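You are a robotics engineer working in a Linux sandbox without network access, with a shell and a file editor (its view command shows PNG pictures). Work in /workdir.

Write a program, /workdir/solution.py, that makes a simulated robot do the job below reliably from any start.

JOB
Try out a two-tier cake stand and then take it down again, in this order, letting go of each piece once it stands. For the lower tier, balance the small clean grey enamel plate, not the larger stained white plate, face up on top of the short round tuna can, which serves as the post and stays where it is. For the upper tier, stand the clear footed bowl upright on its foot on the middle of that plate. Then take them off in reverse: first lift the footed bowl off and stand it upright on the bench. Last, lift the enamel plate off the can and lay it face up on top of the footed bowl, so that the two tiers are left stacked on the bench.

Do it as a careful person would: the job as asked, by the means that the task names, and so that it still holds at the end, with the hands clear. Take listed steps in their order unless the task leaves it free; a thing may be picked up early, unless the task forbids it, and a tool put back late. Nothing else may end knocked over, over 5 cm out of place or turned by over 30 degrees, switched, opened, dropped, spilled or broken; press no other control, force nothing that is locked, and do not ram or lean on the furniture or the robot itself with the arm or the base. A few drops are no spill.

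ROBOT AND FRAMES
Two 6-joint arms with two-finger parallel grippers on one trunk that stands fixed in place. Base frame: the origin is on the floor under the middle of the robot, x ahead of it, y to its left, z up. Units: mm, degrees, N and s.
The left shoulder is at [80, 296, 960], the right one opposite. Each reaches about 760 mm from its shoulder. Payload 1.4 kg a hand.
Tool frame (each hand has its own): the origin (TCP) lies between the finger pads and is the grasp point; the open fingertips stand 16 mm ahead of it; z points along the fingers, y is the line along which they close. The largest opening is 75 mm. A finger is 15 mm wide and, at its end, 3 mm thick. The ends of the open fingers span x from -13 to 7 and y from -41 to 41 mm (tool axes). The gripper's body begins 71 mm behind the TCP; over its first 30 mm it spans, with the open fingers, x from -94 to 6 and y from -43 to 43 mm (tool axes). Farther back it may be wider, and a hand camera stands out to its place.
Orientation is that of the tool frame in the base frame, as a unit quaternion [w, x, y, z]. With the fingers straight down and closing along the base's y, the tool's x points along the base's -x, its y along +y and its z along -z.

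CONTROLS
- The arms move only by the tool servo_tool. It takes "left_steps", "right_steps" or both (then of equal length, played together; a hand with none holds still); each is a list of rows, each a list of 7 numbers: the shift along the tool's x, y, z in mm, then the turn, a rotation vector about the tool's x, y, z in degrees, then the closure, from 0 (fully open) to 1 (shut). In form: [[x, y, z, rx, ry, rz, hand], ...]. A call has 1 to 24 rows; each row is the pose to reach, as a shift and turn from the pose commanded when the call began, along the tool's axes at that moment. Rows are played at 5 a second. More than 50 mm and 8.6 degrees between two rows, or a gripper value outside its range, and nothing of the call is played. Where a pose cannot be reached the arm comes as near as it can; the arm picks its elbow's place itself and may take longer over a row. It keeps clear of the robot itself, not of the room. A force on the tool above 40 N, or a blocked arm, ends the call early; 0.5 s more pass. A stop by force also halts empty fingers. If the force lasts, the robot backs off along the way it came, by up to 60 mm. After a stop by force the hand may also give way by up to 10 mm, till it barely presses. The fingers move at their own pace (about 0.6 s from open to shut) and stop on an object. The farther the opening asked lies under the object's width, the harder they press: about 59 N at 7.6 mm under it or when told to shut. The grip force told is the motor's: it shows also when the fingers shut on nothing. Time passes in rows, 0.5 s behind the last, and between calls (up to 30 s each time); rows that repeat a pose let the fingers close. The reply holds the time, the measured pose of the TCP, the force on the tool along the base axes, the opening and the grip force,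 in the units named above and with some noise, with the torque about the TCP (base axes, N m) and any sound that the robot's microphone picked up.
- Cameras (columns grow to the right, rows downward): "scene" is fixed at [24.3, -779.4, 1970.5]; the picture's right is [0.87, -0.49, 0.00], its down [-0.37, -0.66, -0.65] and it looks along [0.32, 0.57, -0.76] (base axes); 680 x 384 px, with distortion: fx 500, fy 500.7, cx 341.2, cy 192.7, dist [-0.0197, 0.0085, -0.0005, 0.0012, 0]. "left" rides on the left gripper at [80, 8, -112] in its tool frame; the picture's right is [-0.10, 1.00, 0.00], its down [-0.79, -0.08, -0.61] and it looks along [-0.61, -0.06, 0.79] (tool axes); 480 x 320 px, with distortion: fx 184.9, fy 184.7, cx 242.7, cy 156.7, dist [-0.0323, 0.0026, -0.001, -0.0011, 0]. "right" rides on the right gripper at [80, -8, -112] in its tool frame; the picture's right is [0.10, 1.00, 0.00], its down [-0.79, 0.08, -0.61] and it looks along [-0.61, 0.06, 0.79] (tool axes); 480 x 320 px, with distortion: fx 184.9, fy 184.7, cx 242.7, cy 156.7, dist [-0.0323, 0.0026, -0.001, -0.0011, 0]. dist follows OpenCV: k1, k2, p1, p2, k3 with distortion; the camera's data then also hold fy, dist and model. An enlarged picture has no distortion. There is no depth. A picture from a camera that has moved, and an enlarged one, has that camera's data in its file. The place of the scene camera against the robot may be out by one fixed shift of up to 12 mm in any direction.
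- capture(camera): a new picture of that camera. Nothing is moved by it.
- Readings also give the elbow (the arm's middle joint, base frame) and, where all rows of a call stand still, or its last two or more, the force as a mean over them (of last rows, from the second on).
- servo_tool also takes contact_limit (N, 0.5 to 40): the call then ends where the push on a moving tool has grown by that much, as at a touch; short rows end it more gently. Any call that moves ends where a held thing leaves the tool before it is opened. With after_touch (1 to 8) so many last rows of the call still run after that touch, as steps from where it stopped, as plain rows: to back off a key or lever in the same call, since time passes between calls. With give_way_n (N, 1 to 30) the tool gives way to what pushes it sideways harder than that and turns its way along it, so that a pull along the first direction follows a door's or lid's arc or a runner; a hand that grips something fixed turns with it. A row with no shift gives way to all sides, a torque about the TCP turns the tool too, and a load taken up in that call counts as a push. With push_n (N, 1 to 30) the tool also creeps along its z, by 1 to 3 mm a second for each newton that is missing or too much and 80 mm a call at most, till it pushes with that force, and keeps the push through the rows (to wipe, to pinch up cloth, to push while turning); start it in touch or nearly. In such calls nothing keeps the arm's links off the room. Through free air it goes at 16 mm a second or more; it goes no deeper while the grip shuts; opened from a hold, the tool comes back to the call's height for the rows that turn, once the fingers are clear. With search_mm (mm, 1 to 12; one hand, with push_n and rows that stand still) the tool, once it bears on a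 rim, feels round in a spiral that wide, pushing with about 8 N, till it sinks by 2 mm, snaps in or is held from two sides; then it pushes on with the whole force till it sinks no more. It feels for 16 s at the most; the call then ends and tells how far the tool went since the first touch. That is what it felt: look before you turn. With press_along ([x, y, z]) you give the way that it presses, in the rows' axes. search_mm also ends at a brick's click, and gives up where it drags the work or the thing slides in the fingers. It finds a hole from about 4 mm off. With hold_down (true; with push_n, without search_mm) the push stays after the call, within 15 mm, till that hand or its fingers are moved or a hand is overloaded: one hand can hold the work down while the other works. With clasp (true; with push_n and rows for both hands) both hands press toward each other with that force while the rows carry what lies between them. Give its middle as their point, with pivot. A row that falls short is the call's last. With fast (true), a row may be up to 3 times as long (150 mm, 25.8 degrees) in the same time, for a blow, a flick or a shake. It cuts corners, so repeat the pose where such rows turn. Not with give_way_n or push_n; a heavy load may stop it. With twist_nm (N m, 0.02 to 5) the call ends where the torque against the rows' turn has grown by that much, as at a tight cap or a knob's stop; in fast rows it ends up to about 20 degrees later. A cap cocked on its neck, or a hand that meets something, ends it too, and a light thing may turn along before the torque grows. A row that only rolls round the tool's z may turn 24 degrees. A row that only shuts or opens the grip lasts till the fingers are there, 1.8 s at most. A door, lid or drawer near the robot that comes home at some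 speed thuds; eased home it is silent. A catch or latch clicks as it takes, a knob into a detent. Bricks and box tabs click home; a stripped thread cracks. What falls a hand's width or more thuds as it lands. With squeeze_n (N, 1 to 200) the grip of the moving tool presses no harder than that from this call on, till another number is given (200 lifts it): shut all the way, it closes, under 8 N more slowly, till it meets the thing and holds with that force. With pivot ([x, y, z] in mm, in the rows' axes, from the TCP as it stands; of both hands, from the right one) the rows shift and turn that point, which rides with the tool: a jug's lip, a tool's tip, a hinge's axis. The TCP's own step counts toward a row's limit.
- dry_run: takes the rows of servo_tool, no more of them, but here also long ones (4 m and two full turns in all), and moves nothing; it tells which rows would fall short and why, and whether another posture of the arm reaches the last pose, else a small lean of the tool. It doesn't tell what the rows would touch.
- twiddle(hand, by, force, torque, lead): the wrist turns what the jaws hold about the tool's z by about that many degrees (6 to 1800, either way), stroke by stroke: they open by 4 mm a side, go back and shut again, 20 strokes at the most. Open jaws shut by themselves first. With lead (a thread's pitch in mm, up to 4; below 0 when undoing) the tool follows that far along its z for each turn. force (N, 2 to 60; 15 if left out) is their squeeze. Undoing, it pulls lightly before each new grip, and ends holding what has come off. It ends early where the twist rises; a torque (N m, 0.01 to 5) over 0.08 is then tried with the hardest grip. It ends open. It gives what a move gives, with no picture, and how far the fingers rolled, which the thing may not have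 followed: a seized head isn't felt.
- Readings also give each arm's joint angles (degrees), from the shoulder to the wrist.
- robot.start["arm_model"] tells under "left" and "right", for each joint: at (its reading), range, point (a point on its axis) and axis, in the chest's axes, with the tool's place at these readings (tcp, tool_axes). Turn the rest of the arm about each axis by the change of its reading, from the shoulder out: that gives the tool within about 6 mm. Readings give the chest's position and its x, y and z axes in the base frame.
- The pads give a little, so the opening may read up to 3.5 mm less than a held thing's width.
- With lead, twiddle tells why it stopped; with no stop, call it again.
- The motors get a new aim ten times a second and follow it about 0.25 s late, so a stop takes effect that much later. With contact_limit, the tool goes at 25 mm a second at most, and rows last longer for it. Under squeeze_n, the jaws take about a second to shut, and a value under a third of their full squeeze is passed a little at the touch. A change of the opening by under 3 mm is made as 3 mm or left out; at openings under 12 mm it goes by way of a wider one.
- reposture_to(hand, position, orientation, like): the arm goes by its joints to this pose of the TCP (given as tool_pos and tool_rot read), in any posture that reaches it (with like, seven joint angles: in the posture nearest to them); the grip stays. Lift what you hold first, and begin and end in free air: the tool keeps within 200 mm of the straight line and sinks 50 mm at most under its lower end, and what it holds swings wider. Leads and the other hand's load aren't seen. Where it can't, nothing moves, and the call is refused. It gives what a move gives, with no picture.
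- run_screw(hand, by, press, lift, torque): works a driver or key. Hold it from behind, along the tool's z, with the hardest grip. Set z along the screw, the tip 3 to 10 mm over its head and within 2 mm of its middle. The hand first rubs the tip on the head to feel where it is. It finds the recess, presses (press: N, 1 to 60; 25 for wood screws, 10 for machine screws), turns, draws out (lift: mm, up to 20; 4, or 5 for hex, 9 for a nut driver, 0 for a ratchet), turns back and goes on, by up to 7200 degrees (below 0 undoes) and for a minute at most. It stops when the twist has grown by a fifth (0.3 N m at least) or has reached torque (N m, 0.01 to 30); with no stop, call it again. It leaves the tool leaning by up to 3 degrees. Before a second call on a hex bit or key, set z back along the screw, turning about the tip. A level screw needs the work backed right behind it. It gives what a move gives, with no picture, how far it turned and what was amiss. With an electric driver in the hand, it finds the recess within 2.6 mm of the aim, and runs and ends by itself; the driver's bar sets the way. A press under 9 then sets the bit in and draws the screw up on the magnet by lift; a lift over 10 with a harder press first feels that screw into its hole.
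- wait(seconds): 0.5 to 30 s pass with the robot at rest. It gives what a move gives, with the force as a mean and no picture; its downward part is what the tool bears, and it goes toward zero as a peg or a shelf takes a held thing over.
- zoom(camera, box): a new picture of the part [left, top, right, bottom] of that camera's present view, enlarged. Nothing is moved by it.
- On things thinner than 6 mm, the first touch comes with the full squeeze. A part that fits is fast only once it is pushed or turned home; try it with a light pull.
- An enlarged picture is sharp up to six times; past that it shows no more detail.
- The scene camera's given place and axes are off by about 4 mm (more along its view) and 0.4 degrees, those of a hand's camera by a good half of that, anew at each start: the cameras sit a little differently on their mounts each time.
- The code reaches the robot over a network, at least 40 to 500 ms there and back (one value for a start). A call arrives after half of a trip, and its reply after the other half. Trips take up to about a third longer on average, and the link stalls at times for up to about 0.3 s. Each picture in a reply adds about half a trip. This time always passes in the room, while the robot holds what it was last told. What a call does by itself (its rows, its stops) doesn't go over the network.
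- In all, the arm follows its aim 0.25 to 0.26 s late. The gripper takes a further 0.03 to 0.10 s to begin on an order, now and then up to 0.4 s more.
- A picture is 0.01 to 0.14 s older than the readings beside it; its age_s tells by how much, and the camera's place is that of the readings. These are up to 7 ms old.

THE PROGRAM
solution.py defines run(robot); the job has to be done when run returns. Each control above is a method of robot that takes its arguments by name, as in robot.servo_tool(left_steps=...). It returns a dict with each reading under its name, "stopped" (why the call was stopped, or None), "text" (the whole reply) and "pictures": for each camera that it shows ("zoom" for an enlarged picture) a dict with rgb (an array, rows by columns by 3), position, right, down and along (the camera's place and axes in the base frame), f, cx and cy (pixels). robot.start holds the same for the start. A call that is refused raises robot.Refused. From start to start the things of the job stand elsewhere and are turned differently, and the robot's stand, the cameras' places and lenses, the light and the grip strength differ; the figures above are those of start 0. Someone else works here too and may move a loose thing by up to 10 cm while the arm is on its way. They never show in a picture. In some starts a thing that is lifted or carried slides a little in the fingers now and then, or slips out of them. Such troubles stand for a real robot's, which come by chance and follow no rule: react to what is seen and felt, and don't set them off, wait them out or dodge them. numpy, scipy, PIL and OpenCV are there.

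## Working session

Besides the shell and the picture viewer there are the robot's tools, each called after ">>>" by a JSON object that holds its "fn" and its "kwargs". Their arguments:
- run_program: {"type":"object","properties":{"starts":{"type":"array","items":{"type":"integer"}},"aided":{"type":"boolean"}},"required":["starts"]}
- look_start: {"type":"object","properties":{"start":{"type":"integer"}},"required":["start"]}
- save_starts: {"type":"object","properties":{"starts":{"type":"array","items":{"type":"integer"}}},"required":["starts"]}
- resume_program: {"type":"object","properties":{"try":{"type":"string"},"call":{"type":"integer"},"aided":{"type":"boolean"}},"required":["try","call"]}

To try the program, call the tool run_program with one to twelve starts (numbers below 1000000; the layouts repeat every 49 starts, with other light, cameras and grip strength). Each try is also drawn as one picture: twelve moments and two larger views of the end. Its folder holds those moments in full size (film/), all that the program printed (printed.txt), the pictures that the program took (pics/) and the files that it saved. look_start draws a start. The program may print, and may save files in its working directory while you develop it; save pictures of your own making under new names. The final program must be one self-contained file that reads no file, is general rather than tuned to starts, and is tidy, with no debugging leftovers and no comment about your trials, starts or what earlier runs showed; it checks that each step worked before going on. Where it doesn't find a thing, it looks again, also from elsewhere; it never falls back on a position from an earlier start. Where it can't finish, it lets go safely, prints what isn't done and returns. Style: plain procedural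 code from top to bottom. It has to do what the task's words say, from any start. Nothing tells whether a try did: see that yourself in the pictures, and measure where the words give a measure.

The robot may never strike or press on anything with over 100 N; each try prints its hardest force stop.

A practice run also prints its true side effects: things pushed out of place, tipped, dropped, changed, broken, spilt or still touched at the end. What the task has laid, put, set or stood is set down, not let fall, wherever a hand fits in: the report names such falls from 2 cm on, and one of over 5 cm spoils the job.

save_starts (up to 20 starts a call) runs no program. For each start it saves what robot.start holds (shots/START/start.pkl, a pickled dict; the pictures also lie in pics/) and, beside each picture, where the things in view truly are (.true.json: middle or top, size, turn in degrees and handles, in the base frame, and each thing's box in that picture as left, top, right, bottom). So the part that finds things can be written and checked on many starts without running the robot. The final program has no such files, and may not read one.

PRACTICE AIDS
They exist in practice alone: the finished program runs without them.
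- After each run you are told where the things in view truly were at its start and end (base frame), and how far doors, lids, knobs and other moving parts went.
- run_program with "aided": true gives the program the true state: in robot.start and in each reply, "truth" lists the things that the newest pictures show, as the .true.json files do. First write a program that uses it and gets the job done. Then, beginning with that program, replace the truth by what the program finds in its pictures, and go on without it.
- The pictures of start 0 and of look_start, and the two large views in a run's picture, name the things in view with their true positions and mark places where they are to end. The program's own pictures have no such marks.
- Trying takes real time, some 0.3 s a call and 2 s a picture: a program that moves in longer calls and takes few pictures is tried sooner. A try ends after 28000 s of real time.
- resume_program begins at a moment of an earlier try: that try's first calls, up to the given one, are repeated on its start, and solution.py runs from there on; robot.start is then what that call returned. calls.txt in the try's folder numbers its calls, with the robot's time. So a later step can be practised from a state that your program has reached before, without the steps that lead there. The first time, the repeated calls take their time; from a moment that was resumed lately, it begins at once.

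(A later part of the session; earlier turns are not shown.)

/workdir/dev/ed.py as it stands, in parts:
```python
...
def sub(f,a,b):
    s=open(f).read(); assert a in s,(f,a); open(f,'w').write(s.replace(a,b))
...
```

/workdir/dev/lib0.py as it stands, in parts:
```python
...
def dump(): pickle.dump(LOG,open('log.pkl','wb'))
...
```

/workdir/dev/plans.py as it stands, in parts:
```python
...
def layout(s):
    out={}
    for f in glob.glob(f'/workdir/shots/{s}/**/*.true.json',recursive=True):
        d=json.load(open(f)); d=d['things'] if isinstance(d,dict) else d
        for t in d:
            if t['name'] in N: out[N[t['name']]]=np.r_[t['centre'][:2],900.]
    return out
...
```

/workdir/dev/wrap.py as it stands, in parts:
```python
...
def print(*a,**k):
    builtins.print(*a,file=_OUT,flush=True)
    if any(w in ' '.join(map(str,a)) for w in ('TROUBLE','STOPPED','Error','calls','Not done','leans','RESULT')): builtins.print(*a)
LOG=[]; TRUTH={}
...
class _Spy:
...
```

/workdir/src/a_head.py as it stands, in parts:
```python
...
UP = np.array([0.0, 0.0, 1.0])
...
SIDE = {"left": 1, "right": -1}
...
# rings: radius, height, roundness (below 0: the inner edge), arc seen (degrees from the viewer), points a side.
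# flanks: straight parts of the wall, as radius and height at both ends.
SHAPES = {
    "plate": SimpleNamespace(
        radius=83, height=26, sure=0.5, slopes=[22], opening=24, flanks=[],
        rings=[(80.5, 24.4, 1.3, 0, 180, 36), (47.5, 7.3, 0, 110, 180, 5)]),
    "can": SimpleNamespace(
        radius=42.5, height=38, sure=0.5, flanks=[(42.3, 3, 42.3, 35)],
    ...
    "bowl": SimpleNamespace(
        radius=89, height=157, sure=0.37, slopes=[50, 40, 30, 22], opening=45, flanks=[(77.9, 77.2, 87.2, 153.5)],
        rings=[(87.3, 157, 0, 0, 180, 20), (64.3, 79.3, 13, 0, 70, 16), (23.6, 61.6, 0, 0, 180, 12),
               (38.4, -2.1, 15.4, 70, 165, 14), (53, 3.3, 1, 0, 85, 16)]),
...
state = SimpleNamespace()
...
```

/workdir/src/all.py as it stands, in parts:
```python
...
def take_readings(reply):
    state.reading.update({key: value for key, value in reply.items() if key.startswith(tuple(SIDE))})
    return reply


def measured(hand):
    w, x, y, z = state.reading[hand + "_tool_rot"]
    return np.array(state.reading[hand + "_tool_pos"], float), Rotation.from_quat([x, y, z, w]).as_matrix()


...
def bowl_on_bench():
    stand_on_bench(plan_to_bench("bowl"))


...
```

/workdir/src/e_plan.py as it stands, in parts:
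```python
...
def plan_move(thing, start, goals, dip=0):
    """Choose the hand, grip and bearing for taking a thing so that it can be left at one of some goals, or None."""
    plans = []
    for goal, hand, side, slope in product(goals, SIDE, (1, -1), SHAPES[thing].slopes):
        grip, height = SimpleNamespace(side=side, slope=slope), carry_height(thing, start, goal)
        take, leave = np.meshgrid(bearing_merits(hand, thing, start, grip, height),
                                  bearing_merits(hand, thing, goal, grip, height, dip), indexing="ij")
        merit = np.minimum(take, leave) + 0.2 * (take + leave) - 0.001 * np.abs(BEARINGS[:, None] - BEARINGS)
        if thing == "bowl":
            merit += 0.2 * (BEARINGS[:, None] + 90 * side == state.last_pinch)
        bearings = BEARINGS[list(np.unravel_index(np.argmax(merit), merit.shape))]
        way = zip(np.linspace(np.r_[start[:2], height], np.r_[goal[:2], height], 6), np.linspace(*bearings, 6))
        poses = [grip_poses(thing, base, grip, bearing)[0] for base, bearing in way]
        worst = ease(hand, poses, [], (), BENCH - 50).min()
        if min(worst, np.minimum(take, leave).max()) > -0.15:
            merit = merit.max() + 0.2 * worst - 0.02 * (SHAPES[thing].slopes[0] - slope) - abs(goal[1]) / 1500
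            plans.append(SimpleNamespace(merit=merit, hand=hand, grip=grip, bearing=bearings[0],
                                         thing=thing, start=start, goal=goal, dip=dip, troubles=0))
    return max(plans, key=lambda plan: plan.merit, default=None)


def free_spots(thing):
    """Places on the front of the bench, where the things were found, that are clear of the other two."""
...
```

```bash
cd /workdir; ls dev; cat build.sh; cat dev/plans.py; cat src/b_kin.py | sed -n 40,120p
```

```text
b1.pkl
b1s.py
bench1.py
bench2.py
bench3.py
bowlcal.py
bowlcal2.py
calib.py
calls.py
collect.py
d_see_old.py
data.py
e1.py
e2.py
ed.py
fr.py
kin.py
lab.py
labels.pkl
lib0.py
low.py
mont.py
moves.py
ov.py
pics.py
plans.py
refit.py
res.py
rz.py
show.py
stat.py
sum.sh
t1.py
t2.py
t3.py
tab.py
tr.sh
vis.py
vz.py
wrap.py
wser.py
x.py
#!/bin/sh
cd /workdir
cat src/[a-z]_*.py > src/all.py
if [ "$1" = final ]; then cp src/all.py solution.py; else cat src/all.py dev/wrap.py $1 > solution.py; fi
python -c "import ast;ast.parse(open('solution.py').read())" && wc -l src/all.py
import sys,json,glob,time
sys.path.insert(0,'/workdir/src')
from all import *
import all as A
np.set_printoptions(precision=0,suppress=True,linewidth=200)
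N={'enamel plate':'plate','can of tuna':'can','footed trifle bowl':'bowl'}
def layout(s):
    out={}
    for f in glob.glob(f'/workdir/shots/{s}/**/*.true.json',recursive=True):
        d=json.load(open(f)); d=d['things'] if isinstance(d,dict) else d
        for t in d:
            if t['name'] in N: out[N[t['name']]]=np.r_[t['centre'][:2],900.]
    return out
state.lens={h:dict(f=185,fy=185,cx=240,cy=160,dist=[-.03,0,0,0,0]) for h in SIDE}
A.measured=lambda h:rest_pose(h);A.opening=lambda h:6
if __name__=='__main__':
  for s in map(int,sys.argv[1:]) if sys.argv[1:] else range(49):
    state.place=layout(s); state.row=min(np.median([p[0] for p in state.place.values()]),490); line=f'{s:2d}';state.last_pinch=None
    for thing,support in (('plate','can'),('bowl','plate'),('bowl',None),('plate','bowl')):
        goal=state.place[support]+SEAT[thing,support]*UP if support else None; dip=DIP if support=="bowl" else 0
        try:
            p=plan_move(thing,state.place[thing],[goal] if support else free_spots(thing),dip)
            if support and (not p or p.merit<.2):
              m,r=plan_relay(thing,goal,dip)
              if not p or m>p.merit+.5:
                line+=f'|({p and round(p.merit,1)})RELAY {r.hand[0]} {r.merit:.1f} y{r.goal[1]:.0f}'
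                state.place[thing]=r.goal; p=plan_move(thing,r.goal,[goal],dip)
            goal=p.goal;ht=carry_height(thing,p.start,goal);b0=p.bearing
            p.bearing=BEARINGS[np.argmax(bearing_merits(p.hand,thing,goal,p.grip,ht,p.dip)-.001*abs(BEARINGS-b0))];p.goal=goal
            line+=f'|{p.hand[0]}{p.grip.side:+d} {p.grip.slope} {p.merit:.1f}'+('' if support else ' y%.0f'%goal[1])
            if thing=='bowl': state.last_pinch=p.bearing+90*p.grip.side
            if support:
                p.support=support;state.watched_from=[];p.hover=state.place[support]+(SHAPES[support].height+HOVER)*UP;hb=p.hover+80*(support=='can')*UP;state.place[thing]=hb;state.command={p.hand:grip_poses(thing,hb,p.grip,p.bearing)[0]}
                o=plan_watch(p);h=OTHER[p.hand];d=goal+SHAPES[thing].height/2*UP-o[0]-o[1]@camera_mount(h)[0];line+=' W%.0f,%.0f,%.0f'%(bearing_of(d)-p.bearing,90-angle_between(-unit(d),UP),np.linalg.norm(d))
        except (Trouble,AttributeError,ValueError) as e: line+='| NONE'
        state.place[thing]=goal
    print(line,flush=True)
    y = unit(y - z * np.dot(y, z))
    return np.column_stack([np.cross(y, z), y, z])


def sloped(bearing, slope):
    """The direction along a bearing that points down by slope degrees."""
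    return heading(bearing) * np.cos(np.radians(slope)) - UP * np.sin(np.radians(slope))


def arm_root(hand):
    return np.array([60.0, 300.0 * SIDE[hand], 960.0])


def joints_for(hand, p, rot, least_bend=-np.inf):
    """Joint angles (radians, elbow up) for tool poses; out of reach shows as an elbow past its limit."""
    wrist = p + rot @ WRIST - arm_root(hand)
    swing = np.arctan2(wrist[..., 1], wrist[..., 0])
    m = turn(-swing[..., None] * UP) @ rot @ TOOL_AT_REST.T
    pitch, roll = np.arctan2(-m[..., 2, 0], m[..., 0, 0]), np.arctan2(-m[..., 1, 2], m[..., 1, 1])
    yaw = np.arcsin(np.clip(m[..., 1, 0], -1, 1))
    out = np.hypot(wrist[..., 0], wrist[..., 1]) - 20 - WRIST_LINK * np.cos(pitch)
    high = wrist[..., 2] + WRIST_LINK * np.sin(pitch)
    span = (out ** 2 + high ** 2 - UPPER_ARM ** 2 - FOREARM ** 2) / (2 * UPPER_ARM * FOREARM)
    bend = np.maximum(np.arccos(np.clip(span, -1, 1)) - np.maximum(span - 1, 0), least_bend)
    shoulder = np.arctan2(out, high) - np.arctan2(FOREARM * np.sin(bend), UPPER_ARM + FOREARM * np.cos(bend))
    elbow = bend + FOREARM_BEND - np.pi / 2
    return np.stack([swing, shoulder, elbow, pitch - shoulder - elbow, yaw, roll], -1)


def nearest_joints(hand, p, rot):
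    return np.clip(joints_for(hand, p, rot, np.radians(8)), JOINT_LOW, JOINT_HIGH)


def arm_at(hand, joints):
    """Tool position, tool axes and the middles of the balls that cover hand and forearm."""
    swing, shoulder, elbow, bend, yaw, roll = np.moveaxis(joints, -1, 0)
    out = np.stack([np.cos(swing), np.sin(swing), 0 * swing], -1)
    pitch = shoulder + elbow + bend
    points = [arm_root(hand) + 20 * out]
    for length, lean in ((UPPER_ARM, shoulder), (FOREARM, shoulder + elbow + np.pi / 2 - FOREARM_BEND),
                         (WRIST_LINK, pitch + np.pi / 2)):
        points.append(points[-1] + length * (np.sin(lean)[..., None] * out + np.cos(lean)[..., None] * UP))
    wrist = Rotation.from_euler("YZX", np.stack([pitch, yaw, roll], -1)).as_matrix()
    rot = turn(swing[..., None] * UP) @ wrist @ TOOL_AT_REST
    p = points[3] - rot @ WRIST
    in_hand = p[..., None, :] + HAND_BALLS[:, :3] @ np.swapaxes(rot, -1, -2)
    in_arm = points[2][..., None, :] + np.linspace(0, 1, 5)[:, None] * (points[1] - points[2])[..., None, :]
    return p, rot, np.concatenate([in_hand, in_arm], -2)


def joint_room(joints):
    return np.degrees(np.minimum(joints - JOINT_LOW, JOINT_HIGH - joints).min(-1))


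def standing(*but):
    """The things and their places, but for the named ones."""
    return [(thing, base) for thing, base in state.place.items() if thing not in but]


def clearance(balls, things, other_arm=(), floor=BENCH):
    """Least distance of the balls from the bench, the clutter at its back, some things and other balls."""
    x, z = balls[..., 0], balls[..., 2]
    gaps = [np.maximum(BENCH_FRONT - x, z - floor), np.maximum(BENCH_BACK - x, z - BENCH - 120)]
    for thing, base in things:
        aside = np.linalg.norm((balls - base)[..., :2], axis=-1) - SHAPES[thing].radius
        above = z - base[2] - SHAPES[thing].height
        gaps.append(np.where((aside > 0) & (above > 0), np.hypot(aside, above), np.maximum(aside, above)))
    for others in other_arm:
        gaps.append((np.linalg.norm(balls[..., None, :] - others, axis=-1) - BALL_RADII).min(-1) - 45)
    return (np.min(gaps, 0) - BALL_RADII).min(-1)


def ease(hand, poses, *obstacles):
    """For each pose: 1 if it is well inside the joints' range and clear of all else, below 0 if impossible."""
    joints = joints_for(hand, np.array([p for p, _ in poses]), np.array([rot for _, rot in poses]))
    bend = joints[:, 2] - FOREARM_BEND + np.pi / 2
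    spare_reach = np.where(bend > 0, (UPPER_ARM + FOREARM) * (1 - np.cos(bend / 2)), 250 * bend)
    gap = clearance(arm_at(hand, joints)[2], *obstacles)
    return np.minimum(np.min([joint_room(joints) / 10, (spare_reach - 8) / 35, (gap - 5) / 45], 0), 1)
```

```bash
cd /workdir; cat > dev/slopes.py <<'E'
import sys; sys.path.insert(0,'/workdir/dev')
from plans import *
for s in range(49):
    L=layout(s); line=f'{s:2d} can({L["can"][0]:.0f},{L["can"][1]:4.0f})'
    state.row=min(np.median([p[0] for p in L.values()]),490);state.last_pinch=None
    for step in (1,2):
        line+=' |'
        for sl in (40,35,30,26,22):
            state.place=dict(L); state.place['plate']=L['can']+38*UP; seat=L['can']+52*UP
            SHAPES['bowl'].slopes=[sl]
            if step==1: p=plan_move('bowl',L['bowl'],[seat])
            else: state.place['bowl']=seat; p=plan_move('bowl',seat,free_spots('bowl'))
            line+=' %s%4.1f'%(p.hand[0],p.merit) if p else '  --- '
    print(line,flush=True)
E
timeout 570 python dev/slopes.py
```

```text
 0 can(429, -18) | r 1.5 r 1.6 r 1.6 r 1.6 r 1.6 | l 1.4 l 1.4 l 1.4 l 1.4 l 1.4
 1 can(567, -61) |  ---  r 0.6 r 1.2 r 1.5 r 1.5 |  ---  r 0.4 r 1.1 r 1.4 r 1.4
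 2 can(496, 156) |  ---   ---   ---   ---  r 0.1 |  ---  l 0.5 l 1.2 l 1.5 l 1.5
 3 can(424, -14) | r 1.5 r 1.6 r 1.6 r 1.6 r 1.6 | l 1.4 l 1.4 l 1.4 l 1.4 l 1.4
 4 can(437, -22) | r 1.5 r 1.5 r 1.5 r 1.5 r 1.5 | r 1.4 l 1.4 l 1.4 l 1.4 l 1.4
 5 can(430,   7) | r 1.5 r 1.5 r 1.6 r 1.6 r 1.6 | l 1.4 l 1.4 l 1.4 l 1.4 l 1.4
 6 can(485, -83) | r 1.5 r 1.5 r 1.5 r 1.5 r 1.5 | r 1.4 r 1.4 r 1.4 l 1.4 l 1.5
 7 can(550, -53) | r 0.2 r 0.9 r 1.5 r 1.5 r 1.5 | r 0.0 r 0.7 r 1.4 r 1.4 r 1.4
 8 can(507, 146) |  ---   ---   ---   ---  r 0.1 | l 1.3 l 1.3 l 1.3 l 1.5 l 1.5
 9 can(514,  66) |  ---   ---  r 0.6 r 1.1 r 1.5 | l 1.0 l 1.4 l 1.4 l 1.4 r 1.4
10 can(526,  97) |  ---   ---   ---  l 0.3 l 0.8 | l 1.1 l 1.4 l 1.4 l 1.4 l 1.4
11 can(409, -66) | r 1.5 r 1.5 r 1.5 r 1.5 r 1.5 | r 1.4 l 1.5 l 1.5 l 1.5 l 1.5
12 can(578,  12) |  ---   ---  r-0.0 r 0.5 r 1.0 |  ---   ---  l 0.2 l 0.7 l 1.2
13 can(480,-129) | r 1.5 r 1.5 r 1.5 r 1.5 r 1.5 | r 1.3 r 1.3 r 1.3 r 1.4 r 1.5
14 can(452,  37) | r 1.0 r 1.5 r 1.5 r 1.5 r 1.5 | l 1.4 r 1.4 r 1.4 r 1.5 r 1.5
15 can(417,  -5) | r 1.6 r 1.6 r 1.6 r 1.6 r 1.6 | r 1.4 r 1.4 r 1.4 r 1.4 r 1.4
16 can(515, -41) | r 0.9 r 1.5 r 1.5 r 1.6 r 1.6 | r 0.7 r 1.4 r 1.4 r 1.4 l 1.4
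17 can(449, -23) | r 1.5 r 1.6 r 1.6 r 1.6 r 1.6 | r 1.4 l 1.4 l 1.4 l 1.4 l 1.4
18 can(450,  -1) | r 1.5 r 1.6 r 1.6 r 1.6 r 1.6 | r 1.4 r 1.4 r 1.4 r 1.4 r 1.4
19 can(465,-171) | r 1.4 r 1.4 r 1.4 r 1.4 r 1.4 | r 0.3 r 1.0 r 1.5 r 1.5 r 1.5
20 can(537,-102) | r 1.0 r 1.5 r 1.5 r 1.5 r 1.5 | r 0.9 r 1.3 r 1.4 r 1.5 r 1.5
21 can(509,  -7) | r 0.6 r 1.3 r 1.5 r 1.5 r 1.6 | r 0.4 r 1.1 l 1.4 l 1.4 l 1.4
22 can(511,   6) | r 0.3 r 1.0 r 1.5 r 1.6 r 1.6 | l 0.4 l 1.1 l 1.4 l 1.4 l 1.4
23 can(555, 107) |  ---   ---   ---   ---   ---  | l 0.5 l 1.2 l 1.3 l 1.3 l 1.5
24 can(446,  11) | r 1.5 r 1.6 r 1.6 r 1.6 r 1.6 | r 1.4 r 1.4 r 1.4 r 1.4 r 1.4
25 can(536, -78) | r 0.8 r 1.5 r 1.5 r 1.5 r 1.5 | r 0.6 r 1.3 r 1.4 r 1.4 r 1.4
26 can(624,-240) |  ---  r 0.2 r 0.9 r 1.4 r 1.4 |  ---  r 0.4 r 1.1 r 1.5 r 1.6
27 can(526,   2) | r 0.0 r 0.7 r 1.4 r 1.6 r 1.6 | l-0.0 l 0.7 l 1.4 l 1.4 l 1.4
28 can(544,  35) |  ---   ---  r 0.5 r 1.0 r 1.5 | l-0.0 l 0.7 l 1.4 l 1.4 l 1.4
29 can(518,   0) | r 0.3 r 1.0 r 1.5 r 1.6 r 1.6 | r 0.1 r 0.8 r 1.4 r 1.4 r 1.4
30 can(486, -62) | r 1.5 r 1.5 r 1.5 r 1.5 r 1.5 | r 1.4 r 1.4 r 1.4 l 1.5 l 1.5
31 can(511, -32) | r 0.8 r 1.5 r 1.5 r 1.5 r 1.5 | r 0.7 r 1.4 r 1.4 l 1.4 l 1.5
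32 can(421,-116) | r 1.5 r 1.5 r 1.5 r 1.5 r 1.5 | r 1.3 r 1.3 l 1.5 l 1.5 l 1.5
33 can(539,   4) |  ---  r 0.4 r 1.1 r 1.5 r 1.5 |  ---  l 0.4 l 1.1 l 1.4 l 1.4
34 can(509, -85) | r 1.5 r 1.5 r 1.5 r 1.5 r 1.5 | r 1.3 r 1.4 r 1.4 r 1.4 r 1.4
35 can(625, 114) |  ---   ---   ---   ---   ---  |  ---   ---  l 0.2 l 0.8 l 1.3
36 can(479, 101) |  ---  r-0.0 r 0.7 r 1.2 r 1.5 | l 1.3 l 1.3 l 1.3 l 1.3 r 1.5
37 can(435, -80) | r 1.5 r 1.5 r 1.5 r 1.5 r 1.5 | r 1.4 r 1.4 l 1.5 l 1.5 l 1.5
38 can(533,-103) | r 1.1 r 1.5 r 1.5 r 1.5 r 1.5 | r 1.0 r 1.3 r 1.3 r 1.3 r 1.3
39 can(446, -69) | r 1.5 r 1.5 r 1.5 r 1.5 r 1.5 | r 1.4 r 1.4 l 1.5 l 1.5 l 1.5
40 can(545, -84) | r 0.6 r 1.3 r 1.5 r 1.5 r 1.5 | r 0.5 r 1.2 r 1.4 r 1.4 r 1.5
41 can(470, -46) | r 1.5 r 1.5 r 1.5 r 1.5 r 1.5 | r 1.4 r 1.4 l 1.4 l 1.5 l 1.5
42 can(483,  70) |  ---  r 0.5 r 1.2 r 1.5 r 1.5 | l 1.3 l 1.4 l 1.4 r 1.4 r 1.5
```

```bash
cd /workdir; cat dev/x.py; grep -nE "plan_move|take w|carry|TROUBLE|watch \[" runs/040_start27/trace.txt | sed -e 's/  */ /g' | cut -c1-150 | head -50; sed -n 158,163p runs/042_start2/calls.txt; grep -E "plan_move|take w|carry|TROUBLE" runs/042_start2/trace.txt | sed -e 's/  */ /g' | cut -c1-150 | head -20
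```

```text
def run(robot):
    state.robot=_Spy(robot); robot=state.robot; state.reading={}; take_readings(robot.start)
    state.place={}; state.held=None; state.axis=dict.fromkeys(SHAPES,UP)
    state.command={h:measured(h) for h in SIDE}; state.closure={'left':.92,'right':1.0}
    state.lens={h:dict(f=185,fy=185,cx=240,cy=160,dist=[-.03,0,0,0,0]) for h in SIDE}
    r=robot.capture(camera='right'); builtins.print([ (t['centre'],t['tilt']) for t in r['truth'] if 'bowl' in t['name']])
    robot.zoom(camera='right',box=[120,130,360,290])
    p=measured('right')[0]
    import numpy as np
    pic=robot.capture(camera='scene')['pictures']['scene']; pic={k:np.array(v) if isinstance(v,list) else v for k,v in pic.items()}
    u,v=project(pic,p[None]-[25,0,0]); u,v=int(u[0]),int(v[0])
    robot.zoom(camera='scene',box=[u-55,v-31,u+55,v+31])
    travel('left',*camera_pose('left',[430,0,1170],-85,55))
    take_picture('left',p+np.array([[-110,0,50],[60,0,-40],[-110,0,-40],[60,0,50]]))
    r=robot.wait(seconds=2); builtins.print(r['right_width'],r['right_grip_force'])
4:[12] plan_move plate left side -1 slope 22 bearing -30.0 merit 1.56
7:[25] take w 3.6
8:[28] carry w 3.3 bearing -30
11:[36] watch [ 4.1 -0.8 70.8] tilt 4.9 | plate 0.72 can 0.67 | TRUE [ 4. -0. 71.] tilt 5 err [-0. -0. -0.]
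12:[38] watch [-5.4 2.6 55.7] tilt 0.8 | plate 0.76 can 0.68 | TRUE [-4. 4. 56.] tilt 1 err [-1. -2. -0.]
14:[50] watch [ 1.7 -1.5 40.2] tilt 3.5 | plate 0.78 can 0.63 | TRUE [ 2. -0. 40.] tilt 3 err [ 0. -1. 0.]
15:[54] watch [ 1.6 -1.7 37.7] tilt 0.4 | plate 0.87 can 0.62 | TRUE [ 2. -1. 38.] tilt 0 err [-0. -1. -0.]
18:[62] plan_move bowl right side -1 slope 30 bearing 0.0 merit 1.01
21:[75] take w 6.6
22:[78] carry w 6.6 bearing 0
25:[91] watch [-13.1 -2.1 89.9] tilt 2.6 | bowl 0.50 plate 0.57 | TRUE [-16. -4. 90.] tilt 2 err [3. 2. 0.]
26:[94] watch [ 0.5 -0.3 37.3] tilt 0.8 | bowl 0.55 plate 0.61 | TRUE [-2. -0. 38.] tilt 1 err [ 3. -0. -0.]
27:[97] watch [-0.7 -0.4 23.4] tilt 0.3 | bowl 0.50 plate 0.55 | TRUE [-3. -1. 23.] tilt 1 err [2. 1. 1.]
28:[100] watch [ 2.9 1.3 15.3] tilt 1.1 | bowl 0.52 plate 0.54 | TRUE [ 1. -0. 15.] tilt 2 err [2. 2. 1.]
29:[104] watch [ 3.9 1.2 14.4] tilt 1.1 | bowl 0.53 plate 0.55 | TRUE [ 1. 1. 15.] tilt 2 err [ 3. 1. -0.]
31:[110] watch [ 3.3 2.2 15. ] tilt 1.6 | bowl 0.53 plate 0.63 | TRUE [ 1. 2. 15.] tilt 2 err [2. 0. 0.]
32:[110] plan_move bowl right side -1 slope 22 bearing 0.0 merit 1.02
35:[122] take w 7.3
37:[123] TROUBLE in bowl_on_bench/carry : the right hand was stopped: stopped in row 7 (right hand): the held thing left the tool; the commanded pose 
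40:[131] watch [-2.8 -4.9 15.5] tilt 5.8 | bowl 0.46 plate 0.70 | TRUE [-2. -4. 15.] tilt 7 err [-0. -1. 1.]
41:[131] plan_move bowl right side -1 slope 30 bearing 0.0 merit 1.16
45:[146] take w 6.6
46:[146] TROUBLE in bowl_on_bench/carry : the right hand cannot reach that far
49:[152] take w 6.6
50:[152] TROUBLE in bowl_on_bench/carry : the right hand cannot reach that far
53:[158] take w 6.6
54:[162] carry w 5.6 bearing 5 held [ 483.1 -242.8 1031.7] | bowl c[ 481. -249. 1113.] t2 z1030.0
58:[188] plan_move plate right side 1 slope 22 bearing 10.0 merit 1.38
61:[200] take w 3.6
62:[203] carry w 3.6 bearing 10
65:[209] watch [-13.9 -9.1 189. ] tilt 3.5 | plate 0.78 bowl 0.52 | TRUE [-11. -2. 195.] tilt 4 err [-3. -7. -5.] bowlyaw -122
66:[212] watch [ -1.9 2.5 169.3] tilt 18.2 | plate 0.77 bowl 0.53 | TRUE [ 0. 5. 173.] tilt 19 err [-2. -2. -4.] bowlyaw -122
67:[215] watch [ -7.8 -1.2 174.6] tilt 17.8 | plate 0.74 bowl 0.53 | TRUE [ -6. 2. 179.] tilt 18 err [-2. -3. -5.] bowlyaw -122
68:[218] watch [ -9.3 1.6 146.8] tilt 17.9 | plate 0.81 bowl 0.51 | TRUE [ -8. 2. 150.] tilt 18 err [-1. -1. -3.] bowlyaw -122
69:[221] watch [-10.4 -2.1 143.6] tilt 18.2 | plate 0.82 bowl 0.52 | TRUE [ -9. -2. 147.] tilt 19 err [-1. -0. -4.] bowlyaw -122
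71:[235] watch [ 4.9 -3.2 116.4] tilt 13.8 | plate 0.80 bowl 0.54 | TRUE [ -7. -3. 119.] tilt 14 err [12. -0. -2.] bowlyaw -122
73:[237] watch [ -6.6 -1.4 137.3] tilt 17.8 | plate 0.83 bowl 0.47 | TRUE [-16. -4. 141.] tilt 18 err [ 9. 2. -4.] bowlyaw -118
74:[240] watch [ -8.9 -4.7 149.4] tilt 18.6 | plate 0.83 bowl 0.53 | TRUE [-18. -6. 153.] tilt 19 err [ 9. 2. -4.] bowlyaw -118
75:[243] watch [ -9. -3.9 144.1] tilt 18.0 | plate 0.83 bowl 0.50 | TRUE [-18. -5. 148.] tilt 18 err [ 9. 1. -4.] bowlyaw -118
77:[258] watch [ 2.2 -2.8 116.5] tilt 13.4 | plate 0.82 bowl 0.50 | TRUE [ -7. -3. 120.] tilt 14 err [ 9. 0. -3.] bowlyaw -114
79:[260] watch [ -8.2 -2.1 140.7] tilt 16.9 | plate 0.83 bowl 0.52 | TRUE [-13. -5. 144.] tilt 17 err [ 4. 3. -3.] bowlyaw -111
80:[263] watch [-10.9 0.2 152.8] tilt 16.8 | plate 0.81 bowl 0.52 | TRUE [-15. -3. 157.] tilt 17 err [ 4. 3. -4.] bowlyaw -111
81:[266] watch [-11.4 -0.2 138. ] tilt 19.1 | plate 0.81 bowl 0.50 | TRUE [-15. -3. 141.] tilt 19 err [ 4. 3. -3.] bowlyaw -111
82:[269] watch [ -9.3 0.1 141.8] tilt 18.4 | plate 0.81 bowl 0.52 | TRUE [-13. -3. 145.] tilt 19 err [ 4. 3. -3.] bowlyaw -111
84:[284] watch [ 1.6 0.9 121.2] tilt 13.4 | plate 0.81 bowl 0.49 | TRUE [ -8. -0. 125.] tilt 14 err [10. 1. -4.] bowlyaw -112
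86:[288] watch [ 1.6 1.3 121.2] tilt 13.2 | plate 0.86 bowl 0.50 | TRUE [ -8. 0. 125.] tilt 14 err [10. 1. -4.] bowlyaw -112
88:[306] watch [ 7.2 -0.1 120.6] tilt 3.3 | plate 0.86 bowl 0.50 | TRUE [ -2. -1. 125.] tilt 4 err [ 9. 1. -4.] bowlyaw -112
158 318.5 s servo_tool
159 318.7 s capture
160 321.1 s zoom
161 322.0 s zoom
162 335.0 s servo_tool
163 336.7 s servo_tool
[12] plan_move plate left side 1 slope 22 bearing 0.0 merit 1.47
[25] take w 3.4
[30] carry w 3.1 bearing -15
[66] plan_move bowl right side 1 slope 50 bearing 35.0 merit 1.49
[79] take w 4.4
[82] carry w 4.4 bearing 45
[104] TROUBLE in bowl_on_plate : the bowl has to change hands on its way to the plate
[111] plan_move bowl left side -1 slope 22 bearing -50.0 merit 0.88
[124] take w 9.5
[131] carry w 9.5 bearing -20
[161] plan_move bowl left side -1 slope 22 bearing -20.0 merit 1.14
[173] take w 8.5
[176] TROUBLE in bowl_on_bench/carry : the left hand was stopped: stopped in row 9 (left hand): the held thing left the tool; the commanded pose is no
[249] TROUBLE in survey/locate : the bowl is nowhere to be seen
[317] TROUBLE in survey/locate : the bowl is nowhere to be seen
[384] TROUBLE in survey/locate : the bowl is nowhere to be seen
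[451] TROUBLE in survey/locate : the bowl is nowhere to be seen
[517] TROUBLE in survey/locate : the bowl is nowhere to be seen
[582] TROUBLE in survey/locate : the bowl is nowhere to be seen
[649] TROUBLE in survey/locate : the bowl is nowhere to be seen
```

```bash
cd /workdir; cat > dev/x2.py <<'E'
def run(robot):
    state.robot=_Spy(robot); robot=state.robot; state.reading={}; take_readings(robot.start)
    state.held=state.last_pinch=None; state.axis=dict.fromkeys(SHAPES,UP); state.watched_from=[]; state.row=490
    state.command={h:measured(h) for h in SIDE}; state.closure={'left':.92,'right':.92}
    state.lens={}
    for h in SIDE:
        pic=take_readings(robot.capture(camera=h))['pictures'][h]; state.lens[h]={k:pic[k] for k in ("f","fy","cx","cy","dist")}
    robot.capture(camera='scene')
    c=np.r_[TRUTH['bowl']['centre'][:2],900.]
    state.place={'can':c,'plate':c+38*UP,'bowl':c+52*UP}
    SHAPES['bowl'].slopes=[SLOPE]
    try: bowl_on_bench()
    except Trouble: pass
    builtins.print([(e['r']['time'],e['r'].get('left_width'),e['r'].get('right_width')) for e in LOG if e['kind']=='call' and max(e['closure'].values())==1])
    builtins.print(open('trace.txt').read())
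    pickle.dump(LOG,open('log.pkl','wb'))
SLOPE=30
E
./build.sh dev/x2.py
```

```text
1177 src/all.py
```

>>> {"fn": "resume_program", "kwargs": {"try": "042_start2", "call": 161, "aided": true}}

```text
start 2: the program ran to its end; ended at 354 s after 18 calls; force stops 0; side effects: footed trifle bowl was let fall 5 cm into its place; picture: runs/043_start2/film.png
truly, at the start (base frame, mm): enamel plate middle [538.0, 322.0, 913.0], turned -6.0 degrees; can of tuna middle [496.0, 156.0, 919.0], turned -173.0 degrees; footed trifle bowl middle [557.0, -203.0, 978.0], turned -61.0 degrees; tiled bench top [810.0, 170.0, 900.0], turned -90.0 degrees; cutlery drawer middle [636.0, -155.0, 746.0], slid to 0.1 (shut 0.0, open 380.0); towel drawer middle [636.0, 495.0, 746.0], slid to 0.0 (shut 0.0, open 380.0)
truly, at the end (base frame, mm): enamel plate middle [504.0, 135.0, 951.0], turned -29.0 degrees; can of tuna middle [496.0, 156.0, 919.0], turned -173.0 degrees; footed trifle bowl middle [500.0, 131.0, 1030.0], turned -6.0 degrees; tiled bench top [810.0, 170.0, 900.0], turned -90.0 degrees; cereal bowl middle [770.0, 250.0, 934.0], turned -90.0 degrees; teaspoon middle [770.0, 50.0, 907.0], turned -5.0 degrees; mug middle [760.0, -130.0, 947.0], turned 110.0 degrees
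truly, parts that move: cutlery drawer slides from 0 (shut) to 380 (open) mm: 0.1 at the start, 0.1 to 0.1 on the way, 0.1 at the end; towel drawer slides from 0 (shut) to 380 (open) mm: 0 at the start, 0 to 0 on the way, 0 at the end
   [18] STOPPED stopped in row 8 (left hand): the held thing left the tool; the commanded pose is now the measured one
[18] TROUBLE in bowl_on_bench/carry : the left hand was stopped: stopped in row 8 (left hand): the held thing left the tool; the commanded pose is now the measured one
[(347.8, 7.1, 6.8), (350.5, 7.1, 6.8), (351.8, 7.1, 6.8), (354.4, 0.0, 6.8)]
[3] plan_move bowl left side 1 slope 30 bearing -5.0 merit 1.23
[7] sight left bowl [501.6 145.  952. ] lean 5.1 h 938| 0.53 | bowl c[ 495.  157. 1031.] t3 z946.0
[10] look_again 0.59 lean 5.8 h 940
[15] take w 7.1
   [18] STOPPED stopped in row 8 (left hand): the held thing left the tool; the commanded pose is now the measured one
[18] TROUBLE in bowl_on_bench/carry : the left hand was stopped: stopped in row 8 (left hand): the held thing left the tool; the commanded pose is now the measured one
```

>>> {"fn": "resume_program", "kwargs": {"try": "040_start27", "call": 110, "aided": true}}

```text
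start 27: the program crashed; ended at 266 s after 40 calls; force stops 0; side effects: none; picture: runs/044_start27/film.png
truly, at the start (base frame, mm): enamel plate middle [439.0, 213.0, 913.0], turned 92.0 degrees; can of tuna middle [526.0, 2.0, 919.0], turned 173.0 degrees; footed trifle bowl middle [519.0, -234.0, 978.0], turned -114.0 degrees; tiled bench top [760.0, 20.0, 900.0], turned -90.0 degrees; towel drawer middle [586.0, 345.0, 746.0], slid to 0.0 (shut 0.0, open 380.0); cutlery drawer middle [586.0, -305.0, 746.0], slid to 0.1 (shut 0.0, open 380.0); mug middle [700.0, 320.0, 947.0], turned -120.0 degrees; mug middle [710.0, -280.0, 947.0], turned 110.0 degrees
truly, at the end (base frame, mm): enamel plate middle [529.0, 0.0, 951.0], turned 94.0 degrees; can of tuna middle [526.0, 2.0, 919.0], turned 173.0 degrees; footed trifle bowl middle [491.0, 210.0, 978.0], turned -122.0 degrees; tiled bench top [760.0, 20.0, 900.0], turned -90.0 degrees; mug middle [700.0, 320.0, 947.0], turned -120.0 degrees; cereal bowl middle [720.0, 100.0, 934.0], turned -90.0 degrees; toaster browning dial middle [732.0, 550.0, 938.0], turned to 100.0 degrees (shut 0.0, open 250.0); toaster cancel button middle [735.0, 610.0, 938.0], slid to -0.0 (shut 0.0, open 2.0); kettle lid middle [929.0, 265.0, 1115.0], turned to -0.0 degrees (shut 0.0, open 82.0)
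truly, parts that move: towel drawer slides from 0 (shut) to 380 (open) mm: 0 at the start, 0 to 0 on the way, 0 at the end; cutlery drawer slides from 0 (shut) to 380 (open) mm: 0.1 at the start, 0.1 to 0.1 on the way, 0.1 at the end; kettle lid turns from 0 (shut) to 82 (open) degrees: -0 at the start, -0 to -0 on the way, -0 at the end; kitchen scale tare button slides from 0 (shut) to 2 (open) mm: -0 at the start, -0 to -0 on the way, -0 at the end; toaster browning dial turns from 0 (shut) to 250 (open) degrees: 100 at the start, 100 to 100 on the way, 100 at the end; toaster cancel button slides from 0 (shut) to 2 (open) mm: -0 at the start, -0 to -0 on the way, -0 at the end; toaster lever slides from 0 (shut) to 76 (open) mm: -0 at the start, -0 to -0 on the way, -0 at the end
Traceback (most recent call last):
  File "solution.py", line 1278, in run
    builtins.print([(e['r']['time'],e['r'].get('left_width'),e['r'].get('right_width')) for e in LOG if e['kind']=='call' and max(e['closure'].values())==1])
                     ~~~~~~^^^^^^^^
KeyError: 'time'
```

```bash
cd /workdir; cat runs/044_start27/trace.txt | sed -e 's/  */ /g' | cut -c1-160; sed -i "s/e\['r'\]\['time'\]/e['r'].get('time')/" dev/x2.py
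```

```text
[3] plan_move bowl left side 1 slope 30 bearing 0.0 merit 1.30
[8] sight left bowl [531.3 6.6 952. ] lean 3.4 h 952| 0.56 | bowl c[ 528. 2. 1031.] t2 z950.0
[11] look_again 0.60 lean 4.1 h 955
[16] take w 6.6
[20] carry w 6.6 bearing -10 held [ 482.2 211.4 1023.6] | bowl c[ 488. 210. 1101.] t4 z1015.0
[37] lower_till_it_rests z 1041.3 cmd 1039.2 held [490.6 209.2 901.7] | bowl c[492. 209. 980.] t2 z899.0
```

```bash
cd /workdir; cat > /tmp/e.py <<'E'
exec(open('dev/ed.py').read())
sub('a_head','''# flanks: straight parts of the wall, as radius and height at both ends.
''','''# flanks: straight parts of the wall, as radius and height at both ends.
# slopes: of the fingers in a grip, each with its cost; flat fingers on a curved wall tend to squeeze it out.
''')
sub('a_head','sure=0.5, slopes=[22], opening=24','sure=0.5, slopes={22: 0}, opening=24')
sub('a_head','''radius=89, height=157, sure=0.37, slopes=[50, 40, 30, 22], opening=45, flanks=[(77.9, 77.2, 87.2, 153.5)],
''','''radius=89, height=157, sure=0.37, slopes={50: 0, 40: 0.15, 32: 0.35, 27: 0.55, 22: 0.9}, opening=45,
        flanks=[(77.9, 77.2, 87.2, 153.5)],
''')
sub('e_plan','- 0.02 * (SHAPES[thing].slopes[0] - slope) -','- SHAPES[thing].slopes[slope] -')
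E
cat dev/ed.py; python /tmp/e.py; ./build.sh; (python dev/plans.py $(seq 0 24) > /tmp/p1.txt &  python dev/plans.py $(seq 25 48) > /tmp/p2.txt; wait); cat /tmp/p1.txt /tmp/p2.txt | sed -e 's/ W[-0-9,]*//g'
```

```text
import os
os.chdir('/workdir')
def sub(f,a,b):
    s=open(f).read(); assert a in s,(f,a); open(f,'w').write(s.replace(a,b))
def redef(f,name,new):
    s=open(f).read(); a=s.index('def '+name+'('); b=s.find('\n\n\n',a)
    b=len(s.rstrip('\n')) if b<0 else b
    open(f,'w').write(s[:a]+new.strip('\n')+s[b:] if new.strip() else s[:a]+s[b+3:])
1177 src/all.py
 0|l-1 22 1.5|r-1 40 1.3|r-1 40 1.4 y-240|r+1 22 1.4
 1|l-1 22 1.5|r-1 22 1.0|r-1 22 1.0 y-270|r-1 22 1.4
 2|l+1 22 1.5|(-0.5)RELAY r 1.5 y-60|l-1 22 0.9|l-1 22 1.1 y-60|l+1 22 1.5
 3|l-1 22 1.6|r-1 40 1.3|r-1 40 1.4 y-240|r-1 22 1.4
 4|l-1 22 1.5|r-1 40 1.3|r-1 40 1.4 y-240|r-1 22 1.4
 5|l-1 22 1.6|r+1 40 1.3|r+1 40 1.4 y-210|r-1 22 1.4
 6|l-1 22 1.5|r-1 40 1.3|r-1 40 1.4 y-300|r-1 22 1.4
 7|l-1 22 1.5|r-1 30 1.1|r-1 30 1.2 y-270|r-1 22 1.4
 8|l-1 22 1.5|(-0.5)RELAY r 1.5 y-60|l-1 22 0.9|l-1 22 1.1 y-60|l+1 22 1.5
 9|l-1 22 1.5|r-1 22 0.9|r-1 22 1.1 y-150|l+1 22 1.4
10|l+1 22 1.5|l+1 22 0.2|l+1 30 1.2 y300|l+1 22 1.4
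11|l-1 22 1.5|r-1 50 1.5|r-1 50 1.5 y-270|r-1 22 1.4
12|l-1 22 1.6|r-1 22 0.4|l+1 22 0.7 y210|l+1 22 1.4
13|l-1 22 1.5|r-1 40 1.3|r-1 40 1.3 y-360|r+1 22 1.3
14|l-1 22 1.5|r-1 30 1.1|r-1 30 1.2 y-180|r-1 22 1.4
15|r+1 22 1.6|r-1 40 1.4|r-1 40 1.4 y-210|r-1 22 1.4
16|l-1 22 1.5|r-1 30 1.1|r-1 30 1.2 y-240|r-1 22 1.4
17|l-1 22 1.5|r-1 40 1.3|r-1 40 1.4 y-240|r-1 22 1.4
18|l-1 22 1.6|r-1 40 1.3|r-1 40 1.4 y-210|r-1 22 1.4
19|l-1 22 1.5|r+1 50 1.4|r+1 30 1.3 y60|r+1 22 1.5
20|l-1 22 1.5|r-1 30 1.1|r-1 30 1.2 y-300|r-1 22 1.3
21|r-1 22 1.6|r-1 30 1.1|r-1 30 1.2 y-240|r+1 22 1.4
22|l-1 22 1.6|r-1 30 1.1|r-1 30 1.2 y-210|r-1 22 1.4
23|l+1 22 1.5|(None)RELAY r 1.5 y-90|l+1 22 0.9|l+1 22 1.1 y-90|l-1 22 1.5
24|l-1 22 1.5|r-1 40 1.3|r-1 40 1.4 y-210|r-1 22 1.4
25|l-1 22 1.5|r-1 30 1.1|r-1 30 1.2 y-300|r-1 22 1.4
26|l-1 22 1.4|r-1 22 0.9|r-1 22 1.2 y0|r+1 22 1.6
27|l-1 22 1.6|r-1 30 1.0|r-1 30 1.1 y-210|r-1 22 1.4
28|l-1 22 1.5|r-1 22 0.9|r-1 22 1.0 y-180|r-1 22 1.4
29|l-1 22 1.6|r-1 30 1.1|r-1 30 1.2 y-210|r-1 22 1.4
30|l-1 22 1.5|r-1 40 1.3|r-1 40 1.4 y-270|r-1 22 1.4
31|l-1 22 1.5|r-1 30 1.1|r-1 30 1.2 y-240|r-1 22 1.4
32|l-1 22 1.5|r-1 50 1.5|r-1 50 1.5 y-330|r-1 22 1.3
33|r+1 22 1.6|r-1 22 1.0|r-1 22 1.1 y-210|r-1 22 1.4
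34|l+1 22 1.5|r-1 40 1.3|r-1 40 1.3 y-300|r-1 22 1.4
35|l+1 22 1.5|(None)RELAY r 1.5 y-60|l-1 22 0.7|l-1 22 0.9 y-60|l+1 22 1.5
36|l-1 22 1.5|r-1 22 0.9|l+1 40 1.1 y330|l+1 22 1.3
37|l-1 22 1.5|r-1 50 1.4|r-1 50 1.5 y-300|r-1 22 1.4
38|l-1 22 1.5|r-1 30 1.1|r-1 30 1.1 y-330|r-1 22 1.3
39|r-1 22 1.5|r-1 40 1.3|r-1 40 1.4 y-300|r-1 22 1.4
40|l-1 22 1.5|r-1 30 1.1|r-1 30 1.2 y-300|r-1 22 1.3
41|l+1 22 1.5|r-1 40 1.3|r-1 40 1.4 y-270|r-1 22 1.4
42|l-1 22 1.5|r-1 22 1.0|l+1 40 1.1 y300|l-1 22 1.4
43|l-1 22 1.6|r-1 30 1.2|r-1 30 1.2 y-210|r-1 22 1.4
44|l-1 22 1.6|r-1 30 1.2|r-1 30 1.2 y-210|r-1 22 1.4
45|l-1 22 1.6|r-1 30 1.2|r-1 30 1.2 y-240|r-1 22 1.4
46|r+1 22 1.5|(-0.5)RELAY r 1.5 y-120|l+1 22 0.5|l+1 22 1.0 y270|l+1 22 1.3
47|l-1 22 1.5|(None)RELAY r 1.5 y-90|l+1 22 0.9|l+1 22 1.1 y-90|l-1 22 1.5
48|l-1 22 1.5|r-1 30 1.1|r-1 30 1.2 y-270|r-1 22 1.4Traceback (most recent call last):
  File "/tmp/e.py", line 2, in <module>
    sub('a_head','''# flanks: straight parts of the wall, as radius and height at both ends.
    ~~~^^^^^^^^^^^^^^^^^^^^^^^^^^^^^^^^^^^^^^^^^^^^^^^^^^^^^^^^^^^^^^^^^^^^^^^^^^^^^^^^^^^^^
    ''','''# flanks: straight parts of the wall, as radius and height at both ends.
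    ^^^^^^^^^^^^^^^^^^^^^^^^^^^^^^^^^^^^^^^^^^^^^^^^^^^^^^^^^^^^^^^^^^^^^^^^^^^^^^^
    # slopes: of the fingers in a grip, each with its cost; flat fingers on a curved wall tend to squeeze it out.
    ^^^^^^^^^^^^^^^^^^^^^^^^^^^^^^^^^^^^^^^^^^^^^^^^^^^^^^^^^^^^^^^^^^^^^^^^^^^^^^^^^^^^^^^^^^^^^^^^^^^^^^^^^^^^^
    ''')
    ^^^^
  File "<string>", line 4, in sub
FileNotFoundError: [Errno 2] No such file or directory: 'a_head'
```

```bash
cd /workdir; cat /tmp/p1.txt /tmp/p2.txt > /tmp/base.txt; sed -i "s#sub('a_head'#sub('src/a_head.py'#; s#sub('e_plan'#sub('src/e_plan.py'#" /tmp/e.py; python /tmp/e.py && ./build.sh && (timeout 560 python dev/plans.py 0 1 2 7 9 10 12 19 23 > /tmp/p1.txt & timeout 560 python dev/plans.py 26 27 28 33 35 36 42 46 47 > /tmp/p2.txt; wait); cat /tmp/p1.txt /tmp/p2.txt | sed -e 's/ W[-0-9,]*//g'
```

```text
1179 src/all.py
 0|l-1 22 1.5|r-1 40 1.4|r-1 40 1.5 y-240|r+1 22 1.4
 1|l-1 22 1.5|r-1 27 0.9|r-1 27 1.0 y-270|r-1 22 1.4
 2|l+1 22 1.5|(-0.8)RELAY r 1.5 y-60|l+1 27 0.9|l+1 27 1.1 y-60|l+1 22 1.5
 7|l-1 22 1.5|r-1 27 1.0|r-1 27 1.0 y-270|r-1 22 1.4
 9|l-1 22 1.5|r-1 22 0.6|l+1 32 1.0 y270|l+1 22 1.4
10|l+1 22 1.5|l+1 22 -0.1|l+1 32 1.1 y300|l+1 22 1.4
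12|l-1 22 1.6|r-1 22 0.1|l+1 22 0.3 y210|l+1 22 1.4
19|l-1 22 1.5|r+1 50 1.4|r+1 32 1.2 y60|r+1 22 1.5
23|l+1 22 1.5|(None)RELAY r 1.5 y-90|l+1 22 0.6|l+1 32 1.0 y330|l+1 22 1.3
26|l-1 22 1.4|r-1 27 0.8|r-1 27 1.1 y0|r+1 22 1.6
27|l-1 22 1.6|r-1 27 1.0|r-1 27 1.1 y-210|r-1 22 1.4
28|l-1 22 1.5|r-1 22 0.6|l+1 27 0.8 y240|l+1 22 1.4
33|r+1 22 1.6|r-1 27 0.9|r-1 27 1.0 y-210|r-1 22 1.4
35|l+1 22 1.5|(None)RELAY r 1.5 y-60|l-1 22 0.3|l-1 22 0.6 y-60|l+1 22 1.5
36|l-1 22 1.5|r-1 22 0.6|l+1 40 1.2 y330|l+1 22 1.3
42|l-1 22 1.5|r-1 27 0.9|l+1 40 1.2 y300|l-1 22 1.4
46|r+1 22 1.5|(-0.8)RELAY r 1.5 y-120|l+1 22 0.2|l+1 27 0.8 y270|l+1 22 1.3
47|l-1 22 1.5|(None)RELAY r 1.5 y-90|l+1 22 0.6|l+1 32 0.9 y300|l+1 22 1.3
```

```bash
cd /workdir; sed -i 's/slopes={50: 0, 40: 0.15, 32: 0.35, 27: 0.55, 22: 0.9}/slopes={50: 0, 40: 0.15, 30: 0.35, 26: 0.6, 22: 0.9}/' src/a_head.py; ./build.sh; cat dev/sum.sh
```

```text
1179 src/all.py
#!/bin/sh
cd /workdir; python dev/res.py $1 | sed -e 's/D1[0-9.]*@[-0-9]*([0-9,t]*) //g;s/D1[0-9.]*@[-0-9]* //g;s/ e([-0-9,]*)//g;s/true//g;s/w[0-9.]* w/w/g' | tr -d '\n' | sed -e "s/$1_/\n/g;s/  *\[[0-9]*\] / |/g" | cut -c1-400; echo
```

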